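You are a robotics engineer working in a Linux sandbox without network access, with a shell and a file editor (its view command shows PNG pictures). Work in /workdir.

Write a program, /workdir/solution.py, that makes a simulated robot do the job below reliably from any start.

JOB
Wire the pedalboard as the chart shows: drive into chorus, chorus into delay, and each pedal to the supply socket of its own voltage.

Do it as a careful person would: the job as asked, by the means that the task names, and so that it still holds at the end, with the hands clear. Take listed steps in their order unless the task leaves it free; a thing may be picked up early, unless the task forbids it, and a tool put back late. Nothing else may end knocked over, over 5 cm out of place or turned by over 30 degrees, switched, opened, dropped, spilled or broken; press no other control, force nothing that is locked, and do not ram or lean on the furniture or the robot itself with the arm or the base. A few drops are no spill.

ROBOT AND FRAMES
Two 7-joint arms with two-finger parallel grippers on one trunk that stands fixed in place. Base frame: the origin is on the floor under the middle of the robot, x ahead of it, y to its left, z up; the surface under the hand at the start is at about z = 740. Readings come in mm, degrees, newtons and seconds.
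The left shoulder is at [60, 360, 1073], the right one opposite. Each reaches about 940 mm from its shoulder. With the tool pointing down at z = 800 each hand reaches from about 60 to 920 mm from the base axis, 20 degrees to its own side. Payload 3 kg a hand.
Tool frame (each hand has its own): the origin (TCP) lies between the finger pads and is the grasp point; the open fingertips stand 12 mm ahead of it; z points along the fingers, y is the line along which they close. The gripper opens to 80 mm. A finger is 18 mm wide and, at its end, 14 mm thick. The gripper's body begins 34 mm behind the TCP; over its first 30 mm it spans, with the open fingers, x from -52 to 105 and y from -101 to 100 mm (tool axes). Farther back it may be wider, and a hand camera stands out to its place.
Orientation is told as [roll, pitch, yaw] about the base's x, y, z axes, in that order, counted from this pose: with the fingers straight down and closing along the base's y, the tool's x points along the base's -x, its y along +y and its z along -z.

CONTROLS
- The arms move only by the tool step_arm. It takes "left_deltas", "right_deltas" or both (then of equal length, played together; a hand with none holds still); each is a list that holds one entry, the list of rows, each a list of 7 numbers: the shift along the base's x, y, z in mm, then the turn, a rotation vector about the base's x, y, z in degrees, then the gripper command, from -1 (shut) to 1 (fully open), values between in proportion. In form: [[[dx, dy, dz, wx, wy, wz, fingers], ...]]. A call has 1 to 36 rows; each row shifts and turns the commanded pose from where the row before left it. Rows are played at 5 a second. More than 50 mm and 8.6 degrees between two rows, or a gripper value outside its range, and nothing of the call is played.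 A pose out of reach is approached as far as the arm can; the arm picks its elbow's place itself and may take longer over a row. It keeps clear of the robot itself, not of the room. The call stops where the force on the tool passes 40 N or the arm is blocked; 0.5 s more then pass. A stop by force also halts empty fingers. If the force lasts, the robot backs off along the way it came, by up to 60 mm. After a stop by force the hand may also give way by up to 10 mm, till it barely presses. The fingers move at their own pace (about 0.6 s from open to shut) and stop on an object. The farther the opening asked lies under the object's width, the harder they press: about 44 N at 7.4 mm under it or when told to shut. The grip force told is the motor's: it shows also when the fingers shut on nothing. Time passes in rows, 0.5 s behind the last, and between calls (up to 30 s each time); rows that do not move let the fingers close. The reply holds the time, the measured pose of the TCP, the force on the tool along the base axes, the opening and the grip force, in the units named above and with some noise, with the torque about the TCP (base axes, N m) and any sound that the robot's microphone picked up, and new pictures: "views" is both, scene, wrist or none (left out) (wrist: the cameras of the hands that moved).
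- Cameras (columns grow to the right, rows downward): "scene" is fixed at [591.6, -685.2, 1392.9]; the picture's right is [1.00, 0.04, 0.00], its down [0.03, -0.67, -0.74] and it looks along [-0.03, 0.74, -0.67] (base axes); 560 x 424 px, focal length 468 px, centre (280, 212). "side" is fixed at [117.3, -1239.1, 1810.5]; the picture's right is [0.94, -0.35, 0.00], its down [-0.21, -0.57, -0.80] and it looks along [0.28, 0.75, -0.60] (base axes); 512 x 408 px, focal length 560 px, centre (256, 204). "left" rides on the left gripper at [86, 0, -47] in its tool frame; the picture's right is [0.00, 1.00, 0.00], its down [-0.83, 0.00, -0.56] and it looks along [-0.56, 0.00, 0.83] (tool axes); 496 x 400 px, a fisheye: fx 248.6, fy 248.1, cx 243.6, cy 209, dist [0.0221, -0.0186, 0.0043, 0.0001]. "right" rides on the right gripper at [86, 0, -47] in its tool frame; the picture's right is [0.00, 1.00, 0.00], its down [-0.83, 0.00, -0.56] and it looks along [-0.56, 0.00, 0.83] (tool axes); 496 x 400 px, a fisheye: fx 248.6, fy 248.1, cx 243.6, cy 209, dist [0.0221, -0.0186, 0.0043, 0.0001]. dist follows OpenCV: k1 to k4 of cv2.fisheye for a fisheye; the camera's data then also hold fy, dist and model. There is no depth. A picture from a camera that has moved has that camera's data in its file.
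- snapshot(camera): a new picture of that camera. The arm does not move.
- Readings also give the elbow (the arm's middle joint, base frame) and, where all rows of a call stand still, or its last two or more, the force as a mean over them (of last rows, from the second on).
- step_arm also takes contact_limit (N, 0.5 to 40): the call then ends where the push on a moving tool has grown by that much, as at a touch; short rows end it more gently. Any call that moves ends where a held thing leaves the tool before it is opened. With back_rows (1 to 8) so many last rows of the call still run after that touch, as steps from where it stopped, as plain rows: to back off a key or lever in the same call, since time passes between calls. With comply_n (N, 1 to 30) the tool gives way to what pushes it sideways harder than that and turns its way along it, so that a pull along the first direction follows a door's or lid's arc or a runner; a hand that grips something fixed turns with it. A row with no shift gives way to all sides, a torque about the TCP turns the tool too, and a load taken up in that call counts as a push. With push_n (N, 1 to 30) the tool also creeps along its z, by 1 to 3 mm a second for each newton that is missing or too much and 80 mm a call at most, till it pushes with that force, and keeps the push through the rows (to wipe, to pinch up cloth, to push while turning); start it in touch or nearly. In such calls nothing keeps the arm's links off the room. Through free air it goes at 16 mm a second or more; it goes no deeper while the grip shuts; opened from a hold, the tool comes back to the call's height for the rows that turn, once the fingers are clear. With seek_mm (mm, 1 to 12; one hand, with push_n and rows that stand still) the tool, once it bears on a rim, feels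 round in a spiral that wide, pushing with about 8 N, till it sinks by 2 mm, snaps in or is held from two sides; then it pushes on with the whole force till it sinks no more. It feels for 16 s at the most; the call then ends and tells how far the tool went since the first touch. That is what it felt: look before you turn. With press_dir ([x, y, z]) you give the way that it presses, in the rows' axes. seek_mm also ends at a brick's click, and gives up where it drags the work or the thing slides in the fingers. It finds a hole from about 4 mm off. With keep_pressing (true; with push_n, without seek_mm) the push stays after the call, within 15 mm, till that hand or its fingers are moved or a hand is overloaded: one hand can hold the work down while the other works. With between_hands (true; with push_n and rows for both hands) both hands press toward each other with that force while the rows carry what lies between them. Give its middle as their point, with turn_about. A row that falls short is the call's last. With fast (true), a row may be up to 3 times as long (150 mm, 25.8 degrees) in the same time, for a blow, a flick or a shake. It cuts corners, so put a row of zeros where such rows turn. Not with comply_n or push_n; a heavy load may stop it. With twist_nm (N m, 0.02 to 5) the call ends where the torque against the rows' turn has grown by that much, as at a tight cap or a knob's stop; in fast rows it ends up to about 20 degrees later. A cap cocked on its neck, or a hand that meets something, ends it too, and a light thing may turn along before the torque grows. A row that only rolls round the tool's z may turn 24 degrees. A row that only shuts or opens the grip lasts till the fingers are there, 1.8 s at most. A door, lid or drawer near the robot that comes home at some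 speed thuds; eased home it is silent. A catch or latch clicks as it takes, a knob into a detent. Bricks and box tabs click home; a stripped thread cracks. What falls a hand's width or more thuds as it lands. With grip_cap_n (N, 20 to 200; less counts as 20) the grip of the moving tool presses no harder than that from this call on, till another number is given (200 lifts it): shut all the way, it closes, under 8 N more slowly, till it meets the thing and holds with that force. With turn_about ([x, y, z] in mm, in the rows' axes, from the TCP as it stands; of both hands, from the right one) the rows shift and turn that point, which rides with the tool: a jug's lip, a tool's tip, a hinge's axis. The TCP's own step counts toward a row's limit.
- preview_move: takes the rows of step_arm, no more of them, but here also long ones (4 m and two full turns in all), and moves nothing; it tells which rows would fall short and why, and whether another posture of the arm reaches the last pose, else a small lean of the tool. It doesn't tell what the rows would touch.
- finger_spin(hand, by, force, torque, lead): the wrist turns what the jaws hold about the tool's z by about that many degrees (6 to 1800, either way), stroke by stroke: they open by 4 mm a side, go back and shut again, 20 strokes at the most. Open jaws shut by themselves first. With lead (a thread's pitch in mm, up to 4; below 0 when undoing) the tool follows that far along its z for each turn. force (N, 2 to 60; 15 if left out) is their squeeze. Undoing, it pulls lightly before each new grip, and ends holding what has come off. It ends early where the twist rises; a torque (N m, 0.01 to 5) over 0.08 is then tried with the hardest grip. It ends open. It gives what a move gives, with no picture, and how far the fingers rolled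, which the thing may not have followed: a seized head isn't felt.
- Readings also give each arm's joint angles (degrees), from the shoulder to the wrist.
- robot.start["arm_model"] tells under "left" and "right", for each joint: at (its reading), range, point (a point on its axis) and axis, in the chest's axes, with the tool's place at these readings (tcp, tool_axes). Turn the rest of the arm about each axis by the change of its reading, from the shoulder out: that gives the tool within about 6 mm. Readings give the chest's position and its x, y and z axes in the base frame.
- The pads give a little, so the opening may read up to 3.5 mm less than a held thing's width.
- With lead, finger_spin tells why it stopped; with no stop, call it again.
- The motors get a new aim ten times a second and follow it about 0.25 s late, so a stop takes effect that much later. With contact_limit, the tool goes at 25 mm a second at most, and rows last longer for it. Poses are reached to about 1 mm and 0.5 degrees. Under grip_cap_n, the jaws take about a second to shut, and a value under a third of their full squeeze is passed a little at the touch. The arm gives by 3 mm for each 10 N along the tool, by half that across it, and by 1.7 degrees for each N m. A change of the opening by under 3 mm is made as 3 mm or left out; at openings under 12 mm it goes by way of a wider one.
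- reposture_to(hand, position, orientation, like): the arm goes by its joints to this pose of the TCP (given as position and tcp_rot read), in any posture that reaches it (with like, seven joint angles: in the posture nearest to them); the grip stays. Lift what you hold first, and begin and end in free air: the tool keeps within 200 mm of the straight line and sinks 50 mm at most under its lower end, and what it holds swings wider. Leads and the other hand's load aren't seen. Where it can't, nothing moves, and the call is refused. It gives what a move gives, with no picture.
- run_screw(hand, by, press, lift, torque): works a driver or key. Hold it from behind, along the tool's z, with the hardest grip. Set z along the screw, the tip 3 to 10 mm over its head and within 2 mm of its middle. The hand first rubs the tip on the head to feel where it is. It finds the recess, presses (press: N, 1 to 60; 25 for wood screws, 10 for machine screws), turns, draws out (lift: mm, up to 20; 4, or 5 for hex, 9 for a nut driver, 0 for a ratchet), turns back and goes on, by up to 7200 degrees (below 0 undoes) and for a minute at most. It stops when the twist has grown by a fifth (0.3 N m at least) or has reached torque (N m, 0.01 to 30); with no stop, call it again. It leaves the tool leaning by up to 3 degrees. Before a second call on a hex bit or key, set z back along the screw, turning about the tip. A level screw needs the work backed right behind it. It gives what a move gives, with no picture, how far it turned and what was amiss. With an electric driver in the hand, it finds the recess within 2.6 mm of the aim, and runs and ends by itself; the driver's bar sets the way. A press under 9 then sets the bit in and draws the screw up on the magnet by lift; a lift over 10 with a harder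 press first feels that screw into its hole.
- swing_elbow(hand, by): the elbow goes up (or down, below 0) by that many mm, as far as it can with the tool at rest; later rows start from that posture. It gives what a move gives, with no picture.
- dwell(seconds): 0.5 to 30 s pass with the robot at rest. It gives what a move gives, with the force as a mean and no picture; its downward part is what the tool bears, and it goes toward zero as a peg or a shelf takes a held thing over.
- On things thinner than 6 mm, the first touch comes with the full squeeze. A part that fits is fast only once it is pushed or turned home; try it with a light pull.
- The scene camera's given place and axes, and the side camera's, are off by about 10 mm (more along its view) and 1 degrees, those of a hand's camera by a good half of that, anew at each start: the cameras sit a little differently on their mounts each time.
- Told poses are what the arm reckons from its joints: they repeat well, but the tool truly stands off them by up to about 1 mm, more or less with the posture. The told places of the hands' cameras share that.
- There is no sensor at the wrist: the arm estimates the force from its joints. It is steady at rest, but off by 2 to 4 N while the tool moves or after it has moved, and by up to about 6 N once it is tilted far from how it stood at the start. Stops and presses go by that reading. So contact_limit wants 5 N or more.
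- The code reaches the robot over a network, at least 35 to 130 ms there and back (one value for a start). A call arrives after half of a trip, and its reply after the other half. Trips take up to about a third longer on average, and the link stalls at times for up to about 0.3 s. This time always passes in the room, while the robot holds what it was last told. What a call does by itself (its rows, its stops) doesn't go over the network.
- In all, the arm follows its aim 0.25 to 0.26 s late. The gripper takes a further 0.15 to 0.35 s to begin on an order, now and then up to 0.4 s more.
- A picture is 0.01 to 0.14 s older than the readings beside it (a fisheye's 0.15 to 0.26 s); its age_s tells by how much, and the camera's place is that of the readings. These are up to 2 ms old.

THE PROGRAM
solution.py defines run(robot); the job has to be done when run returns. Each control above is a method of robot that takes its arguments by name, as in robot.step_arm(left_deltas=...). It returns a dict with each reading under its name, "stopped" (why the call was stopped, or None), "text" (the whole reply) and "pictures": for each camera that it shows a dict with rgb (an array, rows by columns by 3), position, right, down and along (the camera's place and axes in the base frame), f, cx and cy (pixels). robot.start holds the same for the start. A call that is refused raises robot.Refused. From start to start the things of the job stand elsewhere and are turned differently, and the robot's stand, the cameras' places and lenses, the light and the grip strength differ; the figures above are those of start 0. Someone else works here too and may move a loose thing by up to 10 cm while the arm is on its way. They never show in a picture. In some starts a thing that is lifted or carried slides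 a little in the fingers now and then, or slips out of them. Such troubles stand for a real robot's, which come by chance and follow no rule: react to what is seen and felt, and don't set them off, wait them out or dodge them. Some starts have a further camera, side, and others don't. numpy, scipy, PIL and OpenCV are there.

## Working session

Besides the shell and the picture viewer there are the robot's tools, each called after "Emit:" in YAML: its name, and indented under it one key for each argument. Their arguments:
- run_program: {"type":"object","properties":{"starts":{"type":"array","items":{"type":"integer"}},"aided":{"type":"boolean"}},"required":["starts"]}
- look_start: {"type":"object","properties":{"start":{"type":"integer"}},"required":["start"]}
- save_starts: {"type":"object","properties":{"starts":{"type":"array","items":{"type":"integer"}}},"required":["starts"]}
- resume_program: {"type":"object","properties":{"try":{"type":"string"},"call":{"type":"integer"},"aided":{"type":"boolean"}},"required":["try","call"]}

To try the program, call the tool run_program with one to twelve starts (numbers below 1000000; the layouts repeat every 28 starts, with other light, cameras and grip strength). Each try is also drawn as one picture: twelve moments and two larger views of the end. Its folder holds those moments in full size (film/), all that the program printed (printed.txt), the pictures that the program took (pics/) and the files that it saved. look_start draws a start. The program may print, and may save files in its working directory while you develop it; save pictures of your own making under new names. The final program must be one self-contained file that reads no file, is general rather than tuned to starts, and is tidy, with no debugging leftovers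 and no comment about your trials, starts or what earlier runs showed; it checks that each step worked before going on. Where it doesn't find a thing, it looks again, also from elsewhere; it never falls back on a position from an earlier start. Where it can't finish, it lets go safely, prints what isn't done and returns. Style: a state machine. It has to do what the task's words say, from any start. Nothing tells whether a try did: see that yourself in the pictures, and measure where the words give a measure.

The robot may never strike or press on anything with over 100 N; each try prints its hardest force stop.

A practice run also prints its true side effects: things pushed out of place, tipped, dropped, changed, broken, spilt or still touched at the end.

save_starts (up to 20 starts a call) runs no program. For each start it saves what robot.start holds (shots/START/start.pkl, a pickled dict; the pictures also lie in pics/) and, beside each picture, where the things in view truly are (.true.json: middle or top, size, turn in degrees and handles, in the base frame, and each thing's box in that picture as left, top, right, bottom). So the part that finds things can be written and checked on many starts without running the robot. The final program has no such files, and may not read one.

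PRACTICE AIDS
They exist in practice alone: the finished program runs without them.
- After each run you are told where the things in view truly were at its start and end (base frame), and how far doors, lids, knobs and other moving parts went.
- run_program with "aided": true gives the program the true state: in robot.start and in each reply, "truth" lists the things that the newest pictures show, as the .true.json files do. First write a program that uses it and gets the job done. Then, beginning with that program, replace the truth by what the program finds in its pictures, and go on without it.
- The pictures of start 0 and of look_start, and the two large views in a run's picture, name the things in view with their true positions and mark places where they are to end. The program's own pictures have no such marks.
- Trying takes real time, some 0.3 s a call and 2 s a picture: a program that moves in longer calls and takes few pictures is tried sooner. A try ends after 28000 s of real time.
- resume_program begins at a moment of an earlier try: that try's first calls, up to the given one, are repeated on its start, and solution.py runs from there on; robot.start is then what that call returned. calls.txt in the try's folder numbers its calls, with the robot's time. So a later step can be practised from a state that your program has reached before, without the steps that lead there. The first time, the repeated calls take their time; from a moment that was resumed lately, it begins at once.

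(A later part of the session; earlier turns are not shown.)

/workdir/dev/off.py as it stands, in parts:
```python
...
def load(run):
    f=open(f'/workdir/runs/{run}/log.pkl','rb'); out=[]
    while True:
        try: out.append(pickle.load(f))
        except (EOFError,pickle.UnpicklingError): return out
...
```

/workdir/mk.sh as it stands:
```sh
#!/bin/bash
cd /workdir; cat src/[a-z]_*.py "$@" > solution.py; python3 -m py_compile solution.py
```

View /workdir/tmp/o.png

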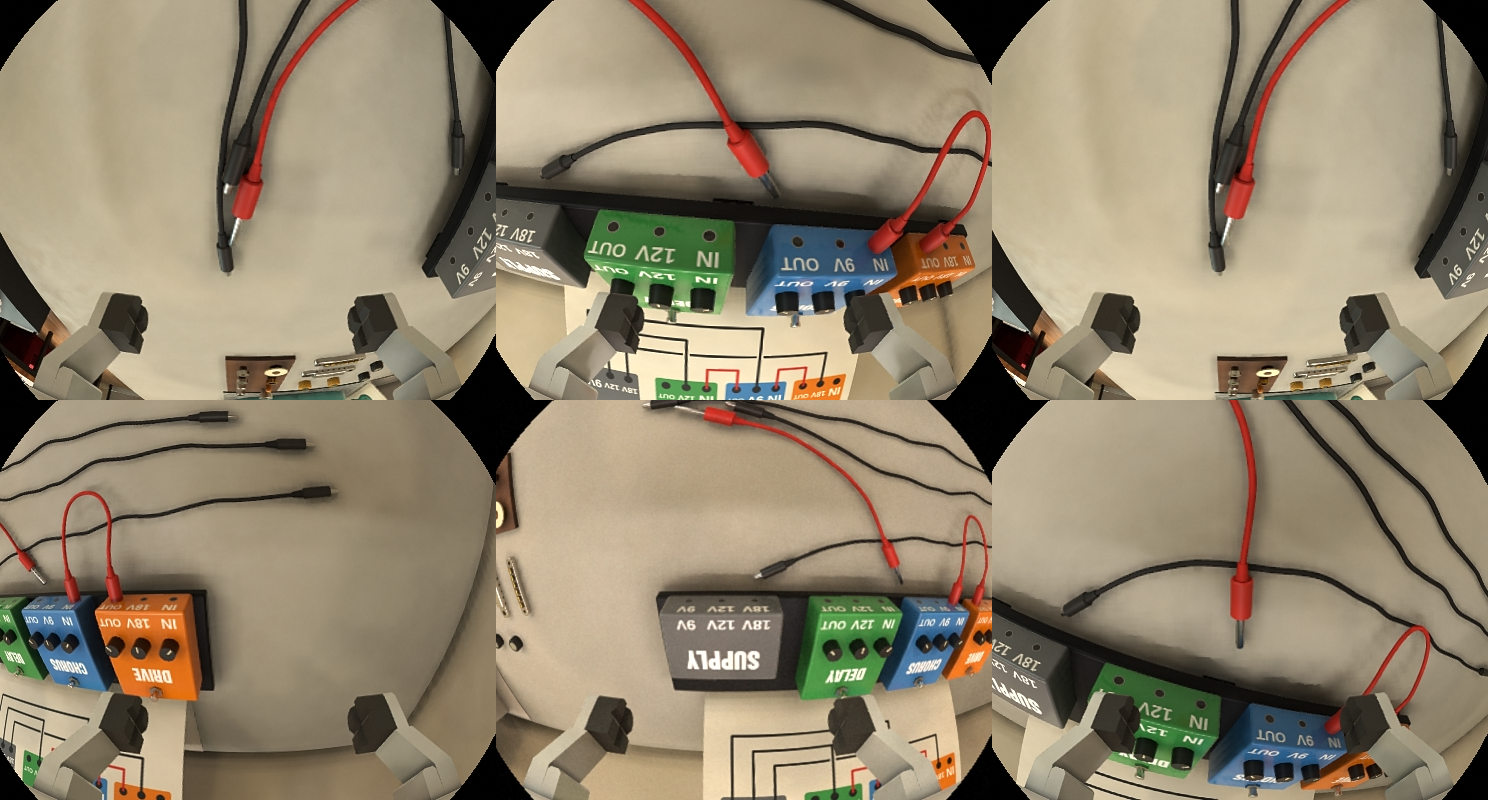

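Emit:
run_program:
  starts: [1020,1021,1022,1023,1024,1025,1026,1027,1028,1029,1030,1031]
  aided: false

```text
start 1020: the program ran to its end; ended at 545 s after 251 calls; force stops 0; side effects: none; picture: runs/034_start1020/film.png
truly, at the start (base frame, mm): patch lead middle [685.0, 218.0, 743.0]; patch plug middle [711.0, 341.0, 747.0], turned 168.0 degrees; patch plug middle [660.0, 94.0, 747.0], turned -12.0 degrees; patch lead middle [670.0, -271.0, 743.0]; patch plug middle [659.0, -146.0, 747.0], turned -174.0 degrees; patch plug middle [683.0, -396.0, 747.0], turned 6.0 degrees; power lead middle [471.0, -45.0, 742.0]; power plug middle [517.0, 197.0, 745.0], turned 169.0 degrees; power plug middle [425.0, -286.0, 745.0], turned 169.0 degrees; power lead middle [555.0, -164.0, 742.0]; power plug middle [539.0, 82.0, 745.0], turned -176.0 degrees; power plug middle [572.0, -409.0, 745.0], turned -177.0 degrees; power lead middle [583.0, -11.0, 742.0]; power plug middle [570.0, 234.0, 745.0], turned -177.0 degrees; power plug middle [596.0, -256.0, 745.0], turned -177.0 degrees; switch ring middle [564.0, -506.0, 757.0], turned -90.0 degrees
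truly, at the end (base frame, mm): patch lead middle [603.0, 91.0, 764.0]; patch plug middle [677.0, 119.0, 776.0], turned 91.0 degrees; patch plug middle [677.0, 63.0, 776.0], turned 89.0 degrees; patch lead middle [603.0, -21.0, 766.0]; patch plug middle [677.0, 1.0, 776.0], turned 90.0 degrees; patch plug middle [677.0, -55.0, 776.0], turned 90.0 degrees; power lead middle [560.0, -103.0, 754.0]; power plug middle [667.0, -251.0, 776.0], turned -102.0 degrees; power plug middle [667.0, 32.0, 776.0], turned 49.0 degrees; power lead middle [574.0, -16.0, 754.0]; power plug middle [667.0, 150.0, 776.0], turned -91.0 degrees; power plug middle [667.0, -189.0, 776.0], turned -89.0 degrees; power lead middle [542.0, -158.0, 755.0]; power plug middle [667.0, -220.0, 776.0], turned 102.0 degrees; power plug middle [667.0, -86.0, 776.0], turned 90.0 degrees; thumb wheel middle [516.0, -506.0, 758.0], turned -90.0 degrees
The pedalboard is wired.

start 1021: the program ran to its end; ended at 536 s after 247 calls; force stops 0; side effects: none; picture: runs/034_start1021/film.png
truly, at the start (base frame, mm): patch lead middle [690.0, 232.0, 743.0]; patch plug middle [711.0, 357.0, 747.0], turned 171.0 degrees; patch plug middle [671.0, 108.0, 747.0], turned -9.0 degrees; patch lead middle [737.0, -191.0, 743.0]; patch plug middle [698.0, -72.0, 747.0], turned -165.0 degrees; patch plug middle [793.0, -304.0, 747.0], turned 29.0 degrees; power lead middle [540.0, 9.0, 742.0]; power plug middle [545.0, 255.0, 745.0], turned 179.0 degrees; power plug middle [538.0, -237.0, 745.0], turned -1.0 degrees; power lead middle [574.0, 140.0, 743.0]; power plug middle [615.0, 383.0, 745.0], turned -9.0 degrees; power plug middle [520.0, -99.0, 746.0], turned 175.0 degrees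; power lead middle [667.0, -51.0, 742.0]; power plug middle [707.0, 191.0, 745.0], turned 170.0 degrees; power plug middle [626.0, -293.0, 745.0], turned 170.0 degrees; switch ring middle [614.0, -406.0, 757.0], turned -90.0 degrees
truly, at the end (base frame, mm): patch lead middle [653.0, 191.0, 765.0]; patch plug middle [727.0, 219.0, 776.0], turned 91.0 degrees; patch plug middle [727.0, 163.0, 776.0], turned 86.0 degrees; patch lead middle [652.0, 74.0, 766.0]; patch plug middle [727.0, 45.0, 776.0], turned 91.0 degrees; patch plug middle [727.0, 101.0, 776.0], turned 88.0 degrees; power lead middle [609.0, -7.0, 753.0]; power plug middle [717.0, -151.0, 776.0], turned 91.0 degrees; power plug middle [717.0, 132.0, 776.0], turned 72.0 degrees; power lead middle [624.0, 85.0, 754.0]; power plug middle [717.0, 250.0, 776.0], turned -92.0 degrees; power plug middle [717.0, -89.0, 776.0], turned -87.0 degrees; power lead middle [592.0, -44.0, 755.0]; power plug middle [717.0, 14.0, 776.0], turned -92.0 degrees; power plug middle [717.0, -120.0, 776.0], turned 80.0 degrees; thumb wheel middle [566.0, -406.0, 758.0], turned -90.0 degrees
The pedalboard is wired.

start 1022: the program ran to its end; ended at 583 s after 278 calls; force stops 0; side effects: none; picture: runs/034_start1022/film.png
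truly, at the start (base frame, mm): patch lead middle [784.0, 304.0, 743.0]; patch plug middle [823.0, 424.0, 747.0], turned 161.0 degrees; patch plug middle [753.0, 182.0, 747.0], turned -14.0 degrees; patch lead middle [747.0, -47.0, 743.0]; patch plug middle [727.0, 78.0, 747.0], turned -170.0 degrees; patch plug middle [769.0, -171.0, 747.0], turned 10.0 degrees; power lead middle [572.0, 79.0, 742.0]; power plug middle [597.0, 324.0, 745.0], turned 174.0 degrees; power plug middle [547.0, -165.0, 745.0], turned 174.0 degrees; power lead middle [633.0, -28.0, 742.0]; power plug middle [632.0, 218.0, 745.0], turned -180.0 degrees; power plug middle [634.0, -274.0, 745.0], turned -180.0 degrees; power lead middle [671.0, -24.0, 742.0]; power plug middle [674.0, 221.0, 745.0], turned 179.0 degrees; power plug middle [667.0, -270.0, 745.0], turned 179.0 degrees; thumb wheel middle [616.0, -406.0, 758.0], turned -90.0 degrees
truly, at the end (base frame, mm): patch lead middle [702.0, 192.0, 766.0]; patch plug middle [777.0, 219.0, 776.0], turned 90.0 degrees; patch plug middle [777.0, 163.0, 776.0], turned -88.0 degrees; patch lead middle [703.0, 74.0, 767.0]; patch plug middle [777.0, 45.0, 776.0], turned -90.0 degrees; patch plug middle [777.0, 101.0, 776.0], turned -89.0 degrees; power lead middle [674.0, 84.0, 755.0]; power plug middle [766.0, 250.0, 777.0], turned -122.0 degrees; power plug middle [767.0, -89.0, 776.0], turned -83.0 degrees; power lead middle [642.0, -57.0, 754.0]; power plug middle [767.0, 14.0, 776.0], turned -93.0 degrees; power plug middle [767.0, -120.0, 776.0], turned 85.0 degrees; power lead middle [659.0, -5.0, 754.0]; power plug middle [767.0, 132.0, 776.0], turned 97.0 degrees; power plug middle [767.0, -151.0, 776.0], turned -75.0 degrees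; thumb wheel middle [616.0, -406.0, 758.0], turned -90.0 degrees
The pedalboard is wired.

start 1023: the program ran to its end; ended at 677 s after 327 calls; force stops 0; side effects: none; picture: runs/034_start1023/film.png
truly, at the start (base frame, mm): patch lead middle [765.0, 277.0, 745.0]; patch plug middle [757.0, 403.0, 747.0], turned 3.0 degrees; patch plug middle [768.0, 151.0, 747.0], turned -178.0 degrees; patch lead middle [745.0, -170.0, 743.0]; patch plug middle [720.0, -46.0, 747.0], turned -168.0 degrees; patch plug middle [772.0, -293.0, 747.0], turned 12.0 degrees; power lead middle [574.0, -29.0, 744.0]; power plug middle [541.0, 211.0, 745.0], turned -2.0 degrees; power plug middle [641.0, -265.0, 745.0], turned -165.0 degrees; power lead middle [623.0, 63.0, 742.0]; power plug middle [636.0, 308.0, 745.0], turned 177.0 degrees; power plug middle [592.0, -178.0, 745.0], turned 164.0 degrees; power lead middle [742.0, 167.0, 742.0]; power plug middle [805.0, 404.0, 745.0], turned 175.0 degrees; power plug middle [677.0, -70.0, 745.0], turned -15.0 degrees; thumb wheel middle [616.0, -406.0, 758.0], turned -90.0 degrees
truly, at the end (base frame, mm): patch lead middle [703.0, 194.0, 763.0]; patch plug middle [777.0, 219.0, 776.0], turned -91.0 degrees; patch plug middle [777.0, 163.0, 776.0], turned -89.0 degrees; patch lead middle [702.0, 74.0, 766.0]; patch plug middle [777.0, 45.0, 776.0], turned 92.0 degrees; patch plug middle [777.0, 101.0, 776.0], turned 88.0 degrees; power lead middle [659.0, -13.0, 756.0]; power plug middle [767.0, 132.0, 776.0], turned 91.0 degrees; power plug middle [767.0, -151.0, 776.0], turned 91.0 degrees; power lead middle [674.0, 84.0, 755.0]; power plug middle [766.0, 250.0, 777.0], turned 140.0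 degrees; power plug middle [767.0, -89.0, 776.0], turned 74.0 degrees; power lead middle [642.0, -54.0, 755.0]; power plug middle [767.0, -120.0, 776.0], turned -95.0 degrees; power plug middle [767.0, 14.0, 777.0], turned 80.0 degrees; thumb wheel middle [616.0, -406.0, 758.0], turned -90.0 degrees
The pedalboard is wired.

start 1024: the program ran to its end; ended at 551 s after 271 calls; force stops 0; side effects: none; picture: runs/034_start1024/film.png
truly, at the start (base frame, mm): patch lead middle [649.0, 247.0, 743.0]; patch plug middle [684.0, 368.0, 747.0], turned 165.0 degrees; patch plug middle [622.0, 124.0, 747.0], turned -10.0 degrees; patch lead middle [640.0, -173.0, 743.0]; patch plug middle [653.0, -48.0, 747.0], turned 175.0 degrees; patch plug middle [630.0, -299.0, 747.0], turned -5.0 degrees; power lead middle [538.0, 129.0, 743.0]; power plug middle [573.0, 372.0, 745.0], turned 173.0 degrees; power plug middle [492.0, -112.0, 746.0], turned -28.0 degrees; power lead middle [500.0, -30.0, 742.0]; power plug middle [465.0, 212.0, 745.0], turned -173.0 degrees; power plug middle [553.0, -269.0, 745.0], turned 10.0 degrees; power lead middle [672.0, -36.0, 742.0]; power plug middle [674.0, 210.0, 745.0], turned 178.0 degrees; power plug middle [685.0, -282.0, 745.0], turned 11.0 degrees; switch ring middle [564.0, -456.0, 757.0], turned -90.0 degrees
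truly, at the end (base frame, mm): patch lead middle [603.0, 141.0, 765.0]; patch plug middle [677.0, 169.0, 776.0], turned 91.0 degrees; patch plug middle [677.0, 113.0, 776.0], turned 83.0 degrees; patch lead middle [603.0, 23.0, 766.0]; patch plug middle [677.0, -5.0, 776.0], turned 92.0 degrees; patch plug middle [677.0, 51.0, 776.0], turned 89.0 degrees; power lead middle [574.0, 34.0, 754.0]; power plug middle [667.0, 200.0, 776.0], turned 95.0 degrees; power plug middle [667.0, -139.0, 776.0], turned 87.0 degrees; power lead middle [559.0, -55.0, 754.0]; power plug middle [667.0, 82.0, 776.0], turned -90.0 degrees; power plug middle [667.0, -201.0, 776.0], turned -89.0 degrees; power lead middle [541.0, -100.0, 754.0]; power plug middle [667.0, -36.0, 776.0], turned -91.0 degrees; power plug middle [667.0, -170.0, 776.0], turned -89.0 degrees; thumb wheel middle [516.0, -456.0, 758.0], turned -90.0 degrees
The pedalboard is wired.

start 1025: the program ran to its end; ended at 647 s after 309 calls; force stops 0; side effects: none; picture: runs/034_start1025/film.png
truly, at the start (base frame, mm): patch lead middle [688.0, 224.0, 743.0]; patch plug middle [707.0, 348.0, 747.0], turned 171.0 degrees; patch plug middle [671.0, 99.0, 747.0], turned -8.0 degrees; patch lead middle [690.0, -125.0, 743.0]; patch plug middle [695.0, 1.0, 747.0], turned 178.0 degrees; patch plug middle [686.0, -251.0, 747.0], turned -2.0 degrees; power lead middle [531.0, 10.0, 742.0]; power plug middle [511.0, 255.0, 745.0], turned -175.0 degrees; power plug middle [552.0, -235.0, 745.0], turned -175.0 degrees; power lead middle [632.0, 143.0, 742.0]; power plug middle [667.0, 386.0, 745.0], turned 172.0 degrees; power plug middle [597.0, -101.0, 745.0], turned 1.0 degrees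; power lead middle [663.0, 22.0, 743.0]; power plug middle [703.0, 264.0, 746.0], turned -70.0 degrees; power plug middle [653.0, -223.0, 745.0], turned -179.0 degrees; thumb wheel middle [566.0, -406.0, 758.0], turned -90.0 degrees
truly, at the end (base frame, mm): patch lead middle [653.0, 72.0, 765.0]; patch plug middle [727.0, 101.0, 776.0], turned 91.0 degrees; patch plug middle [727.0, 45.0, 776.0], turned 90.0 degrees; patch lead middle [653.0, 192.0, 766.0]; patch plug middle [727.0, 219.0, 776.0], turned 90.0 degrees; patch plug middle [727.0, 163.0, 776.0], turned -84.0 degrees; power lead middle [610.0, -4.0, 753.0]; power plug middle [717.0, -151.0, 776.0], turned -91.0 degrees; power plug middle [717.0, 132.0, 776.0], turned -89.0 degrees; power lead middle [624.0, 84.0, 754.0]; power plug middle [717.0, -89.0, 776.0], turned 93.0 degrees; power plug middle [717.0, 250.0, 776.0], turned 62.0 degrees; power lead middle [592.0, -56.0, 754.0]; power plug middle [717.0, 14.0, 776.0], turned -97.0 degrees; power plug middle [717.0, -120.0, 776.0], turned -84.0 degrees; thumb wheel middle [566.0, -406.0, 758.0], turned -90.0 degrees
CARRY: the arm fell short
The pedalboard is wired.

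start 1026: the program ran to its end; ended at 575 s after 289 calls; force stops 0; side effects: none; picture: runs/034_start1026/film.png
truly, at the start (base frame, mm): patch lead middle [690.0, 353.0, 743.0]; patch plug middle [686.0, 478.0, 747.0], turned -172.0 degrees; patch plug middle [672.0, 228.0, 747.0], turned -12.0 degrees; patch lead middle [723.0, -94.0, 743.0]; patch plug middle [690.0, 27.0, 747.0], turned -165.0 degrees; patch plug middle [760.0, -215.0, 747.0], turned 18.0 degrees; power lead middle [570.0, 134.0, 743.0]; power plug middle [570.0, 374.0, 745.0], turned -12.0 degrees; power plug middle [570.0, -106.0, 745.0], turned 167.0 degrees; power lead middle [560.0, 61.0, 742.0]; power plug middle [588.0, 304.0, 745.0], turned 178.0 degrees; power plug middle [536.0, -183.0, 745.0], turned -6.0 degrees; power lead middle [713.0, 190.0, 748.0]; power plug middle [726.0, 432.0, 746.0], turned 179.0 degrees; power plug middle [788.0, -5.0, 768.0], turned 72.0 degrees; switch ring middle [614.0, -356.0, 757.0], turned -90.0 degrees
truly, at the end (base frame, mm): patch lead middle [653.0, 241.0, 766.0]; patch plug middle [727.0, 269.0, 776.0], turned 92.0 degrees; patch plug middle [727.0, 213.0, 776.0], turned -38.0 degrees; patch lead middle [652.0, 123.0, 767.0]; patch plug middle [727.0, 95.0, 776.0], turned 90.0 degrees; patch plug middle [727.0, 151.0, 776.0], turned 90.0 degrees; power lead middle [623.0, 133.0, 754.0]; power plug middle [717.0, 300.0, 776.0], turned -90.0 degrees; power plug middle [717.0, -39.0, 776.0], turned -91.0 degrees; power lead middle [609.0, 45.0, 752.0]; power plug middle [717.0, -101.0, 776.0], turned 90.0 degrees; power plug middle [717.0, 182.0, 776.0], turned -90.0 degrees; power lead middle [592.0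, -4.0, 756.0]; power plug middle [717.0, -70.0, 776.0], turned 110.0 degrees; power plug middle [717.0, 64.0, 776.0], turned 86.0 degrees; thumb wheel middle [566.0, -356.0, 758.0], turned -90.0 degrees
The pedalboard is wired.

start 1027: the program ran to its end; ended at 537 s after 247 calls; force stops 0; side effects: none; picture: runs/034_start1027/film.png
truly, at the start (base frame, mm): patch lead middle [701.0, 286.0, 743.0]; patch plug middle [717.0, 410.0, 747.0], turned 173.0 degrees; patch plug middle [687.0, 160.0, 747.0], turned -7.0 degrees; patch lead middle [693.0, -128.0, 743.0]; patch plug middle [715.0, -4.0, 747.0], turned 170.0 degrees; patch plug middle [673.0, -253.0, 747.0], turned -10.0 degrees; power lead middle [539.0, 86.0, 742.0]; power plug middle [569.0, 330.0, 745.0], turned 173.0 degrees; power plug middle [509.0, -158.0, 745.0], turned 173.0 degrees; power lead middle [591.0, 2.0, 742.0]; power plug middle [605.0, 247.0, 745.0], turned 177.0 degrees; power plug middle [577.0, -244.0, 745.0], turned 177.0 degrees; power lead middle [650.0, 134.0, 742.0]; power plug middle [649.0, 379.0, 745.0], turned -180.0 degrees; power plug middle [650.0, -112.0, 745.0], turned -180.0 degrees; switch ring middle [614.0, -406.0, 757.0], turned -90.0 degrees
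truly, at the end (base frame, mm): patch lead middle [653.0, 191.0, 766.0]; patch plug middle [727.0, 219.0, 776.0], turned 92.0 degrees; patch plug middle [727.0, 163.0, 776.0], turned 87.0 degrees; patch lead middle [652.0, 74.0, 766.0]; patch plug middle [727.0, 45.0, 776.0], turned 92.0 degrees; patch plug middle [727.0, 101.0, 776.0], turned 88.0 degrees; power lead middle [609.0, -4.0, 753.0]; power plug middle [717.0, 132.0, 776.0], turned 94.0 degrees; power plug middle [717.0, -151.0, 776.0], turned -82.0 degrees; power lead middle [591.0, -50.0, 756.0]; power plug middle [717.0, 14.0, 777.0], turned -101.0 degrees; power plug middle [717.0, -120.0, 776.0], turned -71.0 degrees; power lead middle [624.0, 83.0, 754.0]; power plug middle [717.0, 250.0, 776.0], turned 170.0 degrees; power plug middle [717.0, -89.0, 776.0], turned -90.0 degrees; thumb wheel middle [566.0, -406.0, 758.0], turned -90.0 degrees
The pedalboard is wired.

start 1028: the program ran to its end; ended at 511 s after 250 calls; force stops 0; side effects: none; picture: runs/034_start1028/film.png
truly, at the start (base frame, mm): patch lead middle [637.0, 124.0, 743.0]; patch plug middle [641.0, 250.0, 747.0], turned 178.0 degrees; patch plug middle [634.0, -2.0, 747.0], turned -2.0 degrees; patch lead middle [628.0, -306.0, 743.0]; patch plug middle [622.0, -181.0, 747.0], turned -177.0 degrees; patch plug middle [637.0, -432.0, 747.0], turned 3.0 degrees; power lead middle [472.0, -54.0, 742.0]; power plug middle [464.0, 192.0, 745.0], turned 1.0 degrees; power plug middle [481.0, -299.0, 745.0], turned -178.0 degrees; power lead middle [515.0, -160.0, 742.0]; power plug middle [504.0, 82.0, 745.0], turned -8.0 degrees; power plug middle [555.0, -402.0, 745.0], turned -170.0 degrees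; power lead middle [617.0, -14.0, 742.0]; power plug middle [573.0, 228.0, 745.0], turned -170.0 degrees; power plug middle [662.0, -256.0, 745.0], turned -170.0 degrees; thumb wheel middle [516.0, -556.0, 758.0], turned -90.0 degrees
truly, at the end (base frame, mm): patch lead middle [603.0, -78.0, 765.0]; patch plug middle [677.0, -49.0, 776.0], turned 91.0 degrees; patch plug middle [677.0, -105.0, 776.0], turned 88.0 degrees; patch lead middle [603.0, 41.0, 766.0]; patch plug middle [677.0, 13.0, 776.0], turned 91.0 degrees; patch plug middle [677.0, 69.0, 776.0], turned 89.0 degrees; power lead middle [542.0, -206.0, 755.0]; power plug middle [667.0, -270.0, 776.0], turned -99.0 degrees; power plug middle [667.0, -136.0, 776.0], turned -26.0 degrees; power lead middle [574.0, -66.0, 754.0]; power plug middle [667.0, 100.0, 776.0], turned 146.0 degrees; power plug middle [667.0, -239.0, 776.0], turned 90.0 degrees; power lead middle [559.0, -158.0, 754.0]; power plug middle [667.0, -301.0, 776.0], turned 97.0 degrees; power plug middle [667.0, -18.0, 776.0], turned 85.0 degrees; thumb wheel middle [516.0, -556.0, 758.0], turned -90.0 degrees
The pedalboard is wired.

start 1029: the program ran to its end; ended at 666 s after 311 calls; force stops 0; side effects: none; picture: runs/034_start1029/film.png
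truly, at the start (base frame, mm): patch lead middle [633.0, 175.0, 745.0]; patch plug middle [603.0, 298.0, 747.0], turned 15.0 degrees; patch plug middle [648.0, 50.0, 747.0], turned -173.0 degrees; patch lead middle [636.0, -256.0, 743.0]; patch plug middle [632.0, -130.0, 747.0], turned -178.0 degrees; patch plug middle [643.0, -382.0, 747.0], turned 3.0 degrees; power lead middle [567.0, -150.0, 742.0]; power plug middle [605.0, 92.0, 745.0], turned 170.0 degrees; power plug middle [524.0, -392.0, 745.0], turned 169.0 degrees; power lead middle [500.0, -51.0, 742.0]; power plug middle [491.0, 189.0, 745.0], turned -169.0 degrees; power plug middle [408.0, -258.0, 745.0], turned -51.0 degrees; power lead middle [667.0, -11.0, 742.0]; power plug middle [689.0, 234.0, 746.0], turned 14.0 degrees; power plug middle [654.0, -256.0, 745.0], turned -179.0 degrees; switch ring middle [564.0, -506.0, 757.0], turned -90.0 degrees
truly, at the end (base frame, mm): patch lead middle [602.0, -30.0, 768.0]; patch plug middle [677.0, 1.0, 776.0], turned -90.0 degrees; patch plug middle [677.0, -55.0, 776.0], turned -89.0 degrees; patch lead middle [603.0, 91.0, 766.0]; patch plug middle [677.0, 63.0, 776.0], turned 91.0 degrees; patch plug middle [677.0, 119.0, 776.0], turned 88.0 degrees; power lead middle [559.0, -102.0, 754.0]; power plug middle [667.0, 32.0, 776.0], turned -101.0 degrees; power plug middle [667.0, -251.0, 776.0], turned 84.0 degrees; power lead middle [575.0, -15.0, 754.0]; power plug middle [667.0, -189.0, 776.0], turned -102.0 degrees; power plug middle [667.0, 150.0, 776.0], turned 86.0 degrees; power lead middle [544.0, -164.0, 756.0]; power plug middle [667.0, -220.0, 776.0], turned 154.0 degrees; power plug middle [667.0, -86.0, 776.0], turned 84.0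 degrees; thumb wheel middle [516.0, -506.0, 758.0], turned -90.0 degrees
INSERT: the power plug didn't go home
The pedalboard is wired.

start 1030: the program ran to its end; ended at 518 s after 249 calls; force stops 0; side effects: none; picture: runs/034_start1030/film.png
truly, at the start (base frame, mm): patch lead middle [684.0, 260.0, 743.0]; patch plug middle [698.0, 385.0, 747.0], turned 174.0 degrees; patch plug middle [672.0, 135.0, 747.0], turned -6.0 degrees; patch lead middle [668.0, -234.0, 743.0]; patch plug middle [632.0, -113.0, 747.0], turned -163.0 degrees; patch plug middle [705.0, -354.0, 747.0], turned 17.0 degrees; power lead middle [508.0, -90.0, 742.0]; power plug middle [504.0, 156.0, 745.0], turned -179.0 degrees; power plug middle [512.0, -335.0, 745.0], turned -179.0 degrees; power lead middle [584.0, 85.0, 743.0]; power plug middle [609.0, 329.0, 745.0], turned 175.0 degrees; power plug middle [563.0, -159.0, 745.0], turned -5.0 degrees; power lead middle [630.0, -63.0, 742.0]; power plug middle [662.0, 177.0, 745.0], turned -14.0 degrees; power plug middle [637.0, -308.0, 745.0], turned -175.0 degrees; wiring chart middle [922.0, 48.0, 873.0], turned -90.0 degrees
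truly, at the end (base frame, mm): patch lead middle [603.0, 140.0, 766.0]; patch plug middle [677.0, 169.0, 776.0], turned 92.0 degrees; patch plug middle [677.0, 113.0, 776.0], turned 79.0 degrees; patch lead middle [602.0, 24.0, 766.0]; patch plug middle [677.0, -5.0, 776.0], turned 91.0 degrees; patch plug middle [677.0, 51.0, 776.0], turned 90.0 degrees; power lead middle [542.0, -104.0, 755.0]; power plug middle [667.0, -36.0, 776.0], turned 95.0 degrees; power plug middle [667.0, -170.0, 776.0], turned 81.0 degrees; power lead middle [574.0, 34.0, 754.0]; power plug middle [667.0, -139.0, 776.0], turned 97.0 degrees; power plug middle [667.0, 200.0, 776.0], turned 39.0 degrees; power lead middle [558.0, -56.0, 754.0]; power plug middle [667.0, 82.0, 776.0], turned -92.0 degrees; power plug middle [667.0, -201.0, 776.0], turned 80.0 degrees; thumb wheel middle [516.0, -456.0, 758.0], turned -90.0 degrees
The pedalboard is wired.

start 1031: the program ran to its end; ended at 553 s after 268 calls; force stops 0; side effects: none; picture: runs/034_start1031/film.png
truly, at the start (base frame, mm): patch lead middle [631.0, 243.0, 745.0]; patch plug middle [615.0, 368.0, 747.0], turned -172.0 degrees; patch plug middle [657.0, 119.0, 747.0], turned 11.0 degrees; patch lead middle [677.0, -224.0, 743.0]; patch plug middle [660.0, -100.0, 747.0], turned -174.0 degrees; patch plug middle [707.0, -347.0, 747.0], turned 16.0 degrees; power lead middle [505.0, 115.0, 742.0]; power plug middle [532.0, 359.0, 745.0], turned 174.0 degrees; power plug middle [478.0, -129.0, 745.0], turned 174.0 degrees; power lead middle [614.0, 83.0, 744.0]; power plug middle [675.0, 320.0, 745.0], turned 173.0 degrees; power plug middle [560.0, -153.0, 745.0], turned 3.0 degrees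; power lead middle [614.0, 19.0, 742.0]; power plug middle [586.0, 260.0, 745.0], turned -179.0 degrees; power plug middle [647.0, -223.0, 745.0], turned -174.0 degrees; thumb wheel middle [516.0, -456.0, 758.0], turned -90.0 degrees
truly, at the end (base frame, mm): patch lead middle [603.0, 140.0, 767.0]; patch plug middle [677.0, 169.0, 776.0], turned 90.0 degrees; patch plug middle [677.0, 113.0, 776.0], turned 90.0 degrees; patch lead middle [603.0, 24.0, 766.0]; patch plug middle [677.0, -5.0, 776.0], turned 92.0 degrees; patch plug middle [677.0, 51.0, 776.0], turned 88.0 degrees; power lead middle [559.0, -56.0, 753.0]; power plug middle [667.0, 82.0, 776.0], turned 94.0 degrees; power plug middle [667.0, -201.0, 776.0], turned 92.0 degrees; power lead middle [575.0, 35.0, 754.0]; power plug middle [667.0, -139.0, 776.0], turned -114.0 degrees; power plug middle [667.0, 200.0, 776.0], turned -91.0 degrees; power lead middle [542.0, -101.0, 756.0]; power plug middle [667.0, -170.0, 776.0], turned 101.0 degrees; power plug middle [667.0, -36.0, 776.0], turned 86.0 degrees; thumb wheel middle [516.0, -456.0, 758.0], turned -90.0 degrees
The pedalboard is wired.
```

```bash
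cd /workdir; python3 - <<'E'
import json,glob
for s in (0,17,18,21):
    f=glob.glob(f'shots/{s}/pics/*scene*.true.json')
    if f:
        t=json.load(open(f[0])); 
        t=t if isinstance(t,list) else t.get('things',t)
        print(s,[(x.get('name'),[round(v) for v in x.get('middle',[])]) for x in t if 'plug' in x.get('name','')])
E
for r in 034_start1025 034_start1029; do echo $r; awk '{printf "%s:%s:%s ",$1,$2,substr($4,1,2)}' runs/$r/calls.txt | cut -c 300-; echo; done
```

```text
0 [('patch plug', []), ('patch plug', []), ('patch plug', []), ('patch plug', []), ('power plug', []), ('power plug', []), ('power plug', []), ('power plug', []), ('power plug', []), ('power plug', [])]
17 [('patch plug', []), ('patch plug', []), ('patch plug', []), ('patch plug', []), ('power plug', []), ('power plug', []), ('power plug', []), ('power plug', []), ('power plug', []), ('power plug', [])]
18 [('patch plug', []), ('patch plug', []), ('patch plug', []), ('patch plug', []), ('power plug', []), ('power plug', []), ('power plug', []), ('power plug', []), ('power plug', [])]
21 [('patch plug', []), ('patch plug', []), ('patch plug', []), ('patch plug', []), ('power plug', []), ('power plug', []), ('power plug', []), ('power plug', []), ('power plug', []), ('power plug', [])]
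034_start1025
n 30:29.3:st 31:29.4:sn 32:36.4:st 33:36.5:sn 34:36.7:sn 35:39.3:st 36:39.4:sn 37:39.5:sn 38:47.9:st 39:48.0:pr 40:52.2:st 41:52.3:sn 42:54.0:st 43:55.4:st 44:58.0:st 45:60.0:st 46:62.0:st 47:63.5:st 48:64.9:st 49:67.3:st 50:69.3:st 51:70.9:st 52:74.8:st 53:74.9:sn 54:75.0:sn 55:77.7:st 56:77.8:sn 57:77.9:sn 58:84.0:st 59:84.1:pr 60:84.2:pr 61:84.3:pr 62:84.5:pr 63:87.7:st 64:87.8:sn 65:89.4:st 66:90.8:st 67:93.5:st 68:95.5:st 69:99.2:st 70:104.8:dw 71:109.3:st 72:109.4:sn 73:111.4:st 74:117.3:st 75:119.3:st 76:121.2:st 77:123.6:st 78:123.7:sn 79:123.8:sn 80:126.4:st 81:126.5:sn 82:126.7:sn 83:130.6:st 84:130.7:pr 85:136.5:st 86:136.6:sn 87:138.2:st 88:139.6:st 89:142.2:st 90:144.1:st 91:150.1:st 92:150.2:sn 93:152.4:st 94:158.6:st 95:160.6:st 96:162.2:st 97:164.7:st 98:164.8:sn 99:164.9:sn 100:167.6:st 101:167.7:sn 102:167.8:sn 103:169.2:re 104:173.6:st 105:173.8:pr 106:177.8:st 107:177.9:sn 108:179.5:st 109:180.9:st 110:183.4:st 111:185.4:st 112:187.4:st 113:188.4:st 114:189.8:st 115:192.5:st 116:194.5:st 117:196.1:st 118:199.7:st 119:199.8:sn 120:200.0:sn 121:202.6:st 122:202.7:sn 123:202.8:sn 124:207.4:st 125:207.5:pr 126:211.5:st 127:211.6:sn 128:213.3:st 129:214.7:st 130:217.1:st 131:219.2:st 132:222.4:st 133:228.0:dw 134:232.4:st 135:232.5:sn 136:234.8:st 137:240.9:st 138:242.7:st 139:244.4:st 140:246.8:st 141:246.9:sn 142:247.1:sn 143:249.7:st 144:249.8:sn 145:250.0:sn 146:254.0:st 147:254.1:pr 148:260.0:st 149:260.1:sn 150:261.7:st 151:263.1:st 152:265.7:st 153:267.8:st 154:274.0:st 155:274.1:sn 156:276.2:st 157:283.3:st 158:285.3:st 159:286.9:st 160:289.4:st 161:289.5:sn 162:289.6:sn 163:292.2:st 164:292.4:sn 165:292.5:sn 166:293.7:re 167:300.5:st 168:300.6:pr 169:305.0:st 170:305.2:sn 171:306.3:st 172:307.7:st 173:310.1:st 174:312.1:st 175:317.0:st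 176:331.6:dw 177:338.2:st 178:340.0:st 179:344.2:st 180:346.2:st 181:347.9:st 182:350.3:st 183:350.4:sn 184:350.5:sn 185:353.1:st 186:353.2:sn 187:353.4:sn 188:360.0:st 189:360.1:pr 190:365.4:st 191:365.5:sn 192:367.1:st 193:368.6:st 194:371.0:st 195:372.8:st 196:378.2:st 197:380.0:st 198:384.1:st 199:386.1:st 200:387.8:st 201:390.6:st 202:390.7:sn 203:390.8:sn 204:393.4:st 205:393.6:sn 206:393.7:sn 207:395.4:re 208:405.9:st 209:406.0:pr 210:410.9:st 211:411.0:sn 212:412.7:st 213:414.1:st 214:416.7:st 215:418.7:st 216:422.4:st 217:426.0:st 218:427.4:st 219:430.0:st 220:432.0:st 221:433.6:st 222:436.7:st 223:436.8:sn 224:436.9:sn 225:439.6:st 226:439.7:sn 227:439.8:sn 228:450.0:st 229:450.1:pr 230:452.9:st 231:453.1:sn 232:454.8:st 233:456.2:st 234:458.6:st 235:460.6:st 236:464.6:st 237:479.2:dw 238:485.8:st 239:487.7:st 240:491.8:st 241:493.8:st 242:495.4:st 243:497.9:st 244:498.0:sn 245:498.1:sn 246:500.7:st 247:500.8:sn 248:501.0:sn 249:507.6:st 250:507.7:pr 251:511.1:st 252:511.2:sn 253:512.8:st 254:514.2:st 255:516.9:st 256:518.9:st 257:523.9:st 258:525.7:st 259:530.0:st 260:532.0:st 261:533.6:st 262:539.6:st 263:539.8:sn 264:539.9:sn 265:542.5:st 266:542.6:sn 267:542.7:sn 268:548.0:st 269:548.1:pr 270:552.3:st 271:552.4:sn 272:554.1:st 273:555.5:st 274:558.2:st 275:560.0:st 276:565.0:st 277:579.7:dw 278:586.3:st 279:588.1:st 280:592.4:st 281:594.5:st 282:596.1:st 283:598.5:st 284:598.6:sn 285:598.8:sn 286:601.4:st 287:601.5:sn 288:601.7:sn 289:602.9:re 290:609.6:st 291:609.7:pr 292:614.8:st 293:614.9:sn 294:616.5:st 295:618.0:st 296:620.4:st 297:622.4:st 298:627.6:st 299:629.5:st 300:633.4:st 301:635.4:st 302:637.0:st 303:640.2:st 304:640.3:sn 305:640.5:sn 306:642.7:st 307:642.8:sn 308:643.0:sn 309:647.3:st 

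034_start1029
n 30:28.1:st 31:28.2:sn 32:35.1:st 33:35.2:sn 34:35.3:sn 35:37.9:st 36:38.0:sn 37:38.1:sn 38:39.3:re 39:46.8:st 40:46.9:pr 41:51.1:st 42:51.1:sn 43:52.8:st 44:54.2:st 45:56.6:st 46:58.6:st 47:63.4:st 48:69.1:dw 49:73.5:st 50:73.8:sn 51:76.0:st 52:82.1:st 53:83.8:st 54:85.4:st 55:88.2:st 56:88.3:sn 57:88.4:sn 58:91.0:st 59:91.1:sn 60:91.2:sn 61:94.0:st 62:94.1:pr 63:100.3:st 64:100.4:sn 65:102.0:st 66:103.4:st 67:106.0:st 68:108.2:st 69:114.6:st 70:114.7:sn 71:116.9:st 72:121.9:st 73:123.7:st 74:124.7:st 75:127.1:st 76:128.7:st 77:130.9:st 78:131.0:sn 79:131.1:sn 80:133.7:st 81:133.8:sn 82:133.9:sn 83:135.1:re 84:139.4:st 85:139.5:pr 86:144.1:st 87:144.2:sn 88:145.3:st 89:146.7:st 90:149.1:st 91:151.1:st 92:155.1:st 93:160.7:dw 94:165.1:st 95:165.2:sn 96:167.5:st 97:173.3:st 98:175.2:st 99:176.8:st 100:179.0:st 101:179.0:sn 102:179.2:sn 103:181.8:st 104:181.8:sn 105:182.0:sn 106:185.9:st 107:186.0:pr 108:192.2:st 109:192.2:sn 110:193.8:st 111:195.3:st 112:197.7:st 113:199.5:st 114:205.9:st 115:206.0:sn 116:208.5:st 117:213.5:st 118:215.5:st 119:216.5:st 120:219.3:st 121:220.9:st 122:223.3:st 123:223.4:sn 124:223.5:sn 125:226.1:st 126:226.2:sn 127:226.3:sn 128:227.4:re 129:233.8:st 130:233.9:pr 131:238.3:st 132:238.3:sn 133:239.9:st 134:241.3:st 135:243.9:st 136:246.0:st 137:250.6:st 138:265.2:dw 139:271.8:st 140:273.6:st 141:277.6:st 142:279.4:st 143:281.0:st 144:283.4:st 145:283.4:sn 146:283.5:sn 147:286.1:st 148:286.2:sn 149:286.3:sn 150:287.5:re 151:292.2:st 152:292.3:pr 153:297.3:st 154:297.4:sn 155:299.0:st 156:300.4:st 157:302.8:st 158:304.8:st 159:309.8:st 160:311.4:st 161:315.2:st 162:317.2:st 163:318.8:st 164:321.8:st 165:321.8:sn 166:321.9:sn 167:324.5:st 168:324.6:sn 169:324.7:sn 170:326.4:re 171:331.3:st 172:331.4:pr 173:335.9:st 174:335.9:sn 175:337.8:st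 176:339.2:st 177:341.6:st 178:343.6:st 179:348.4:st 180:363.0:dw 181:369.6:st 182:371.4:st 183:375.6:st 184:377.4:st 185:379.0:st 186:381.4:st 187:381.4:sn 188:381.6:sn 189:384.1:st 190:384.2:sn 191:384.3:sn 192:385.6:re 193:391.1:st 194:391.2:pr 195:395.6:st 196:395.7:sn 197:397.4:st 198:398.8:st 199:401.4:st 200:403.4:st 201:408.0:st 202:409.8:st 203:413.6:st 204:415.6:st 205:417.2:st 206:419.8:st 207:419.9:sn 208:420.0:sn 209:422.6:st 210:422.7:sn 211:422.8:sn 212:424.5:re 213:428.8:st 214:428.9:pr 215:432.9:st 216:433.0:sn 217:434.8:st 218:436.2:st 219:438.8:st 220:440.8:st 221:443.0:st 222:444.2:st 223:445.6:st 224:448.2:st 225:449.2:st 226:451.2:st 227:452.8:st 228:456.4:st 229:456.5:sn 230:456.6:sn 231:459.2:st 232:459.3:sn 233:459.4:sn 234:460.6:re 235:466.0:st 236:466.1:pr 237:469.9:st 238:470.0:sn 239:471.6:st 240:473.0:st 241:475.6:st 242:477.6:st 243:481.8:st 244:496.4:dw 245:503.0:st 246:504.8:st 247:518.8:st 248:520.4:st 249:522.1:st 250:523.1:st 251:526.1:st 252:527.7:st 253:545.9:st 254:546.9:st 255:548.6:st 256:549.6:st 257:552.6:st 258:554.8:st 259:556.4:st 260:559.1:st 261:560.1:st 262:561.9:st 263:563.5:st 264:565.7:st 265:565.8:sn 266:565.8:sn 267:568.5:st 268:568.5:sn 269:568.6:sn 270:569.8:re 271:574.5:st 272:574.6:pr 273:577.2:st 274:577.2:sn 275:579.0:st 276:580.4:st 277:583.0:st 278:585.0:st 279:589.4:st 280:604.0:dw 281:610.6:st 282:612.4:st 283:616.2:st 284:618.2:st 285:619.8:st 286:622.0:st 287:622.1:sn 288:622.2:sn 289:624.8:st 290:624.9:sn 291:625.0:sn 292:630.8:st 293:630.9:pr 294:635.5:st 295:635.6:sn 296:637.3:st 297:638.7:st 298:641.1:st 299:643.0:st 300:647.6:st 301:649.4:st 302:653.1:st 303:655.1:st 304:656.7:st 305:659.9:st 306:660.0:sn 307:660.1:sn 308:662.4:st 309:662.5:sn 310:662.6:sn 311:665.8:st 
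```

```bash
cd /workdir && cp solution.py old/final1.py && ./mk.sh && cat tmp/l.sh && echo built
```

```text
#!/bin/bash
# run from to
awk -v a=${2:-0} -v b=${3:-9999} '$1>=a && $1<=b' /workdir/runs/$1/log.txt | cut -c1-4,15- | grep -v "${4:-grip short=0.0\|snap=True\| held }" | sed 's/survey link=//; s/plugs=//; s/costs=()//; s/hand=//; s/plug=//; s/found=//; s/\.0\b//g; s/  */ /g; s/TROUBLE what=/!! /' | cut -c1-150
built
```

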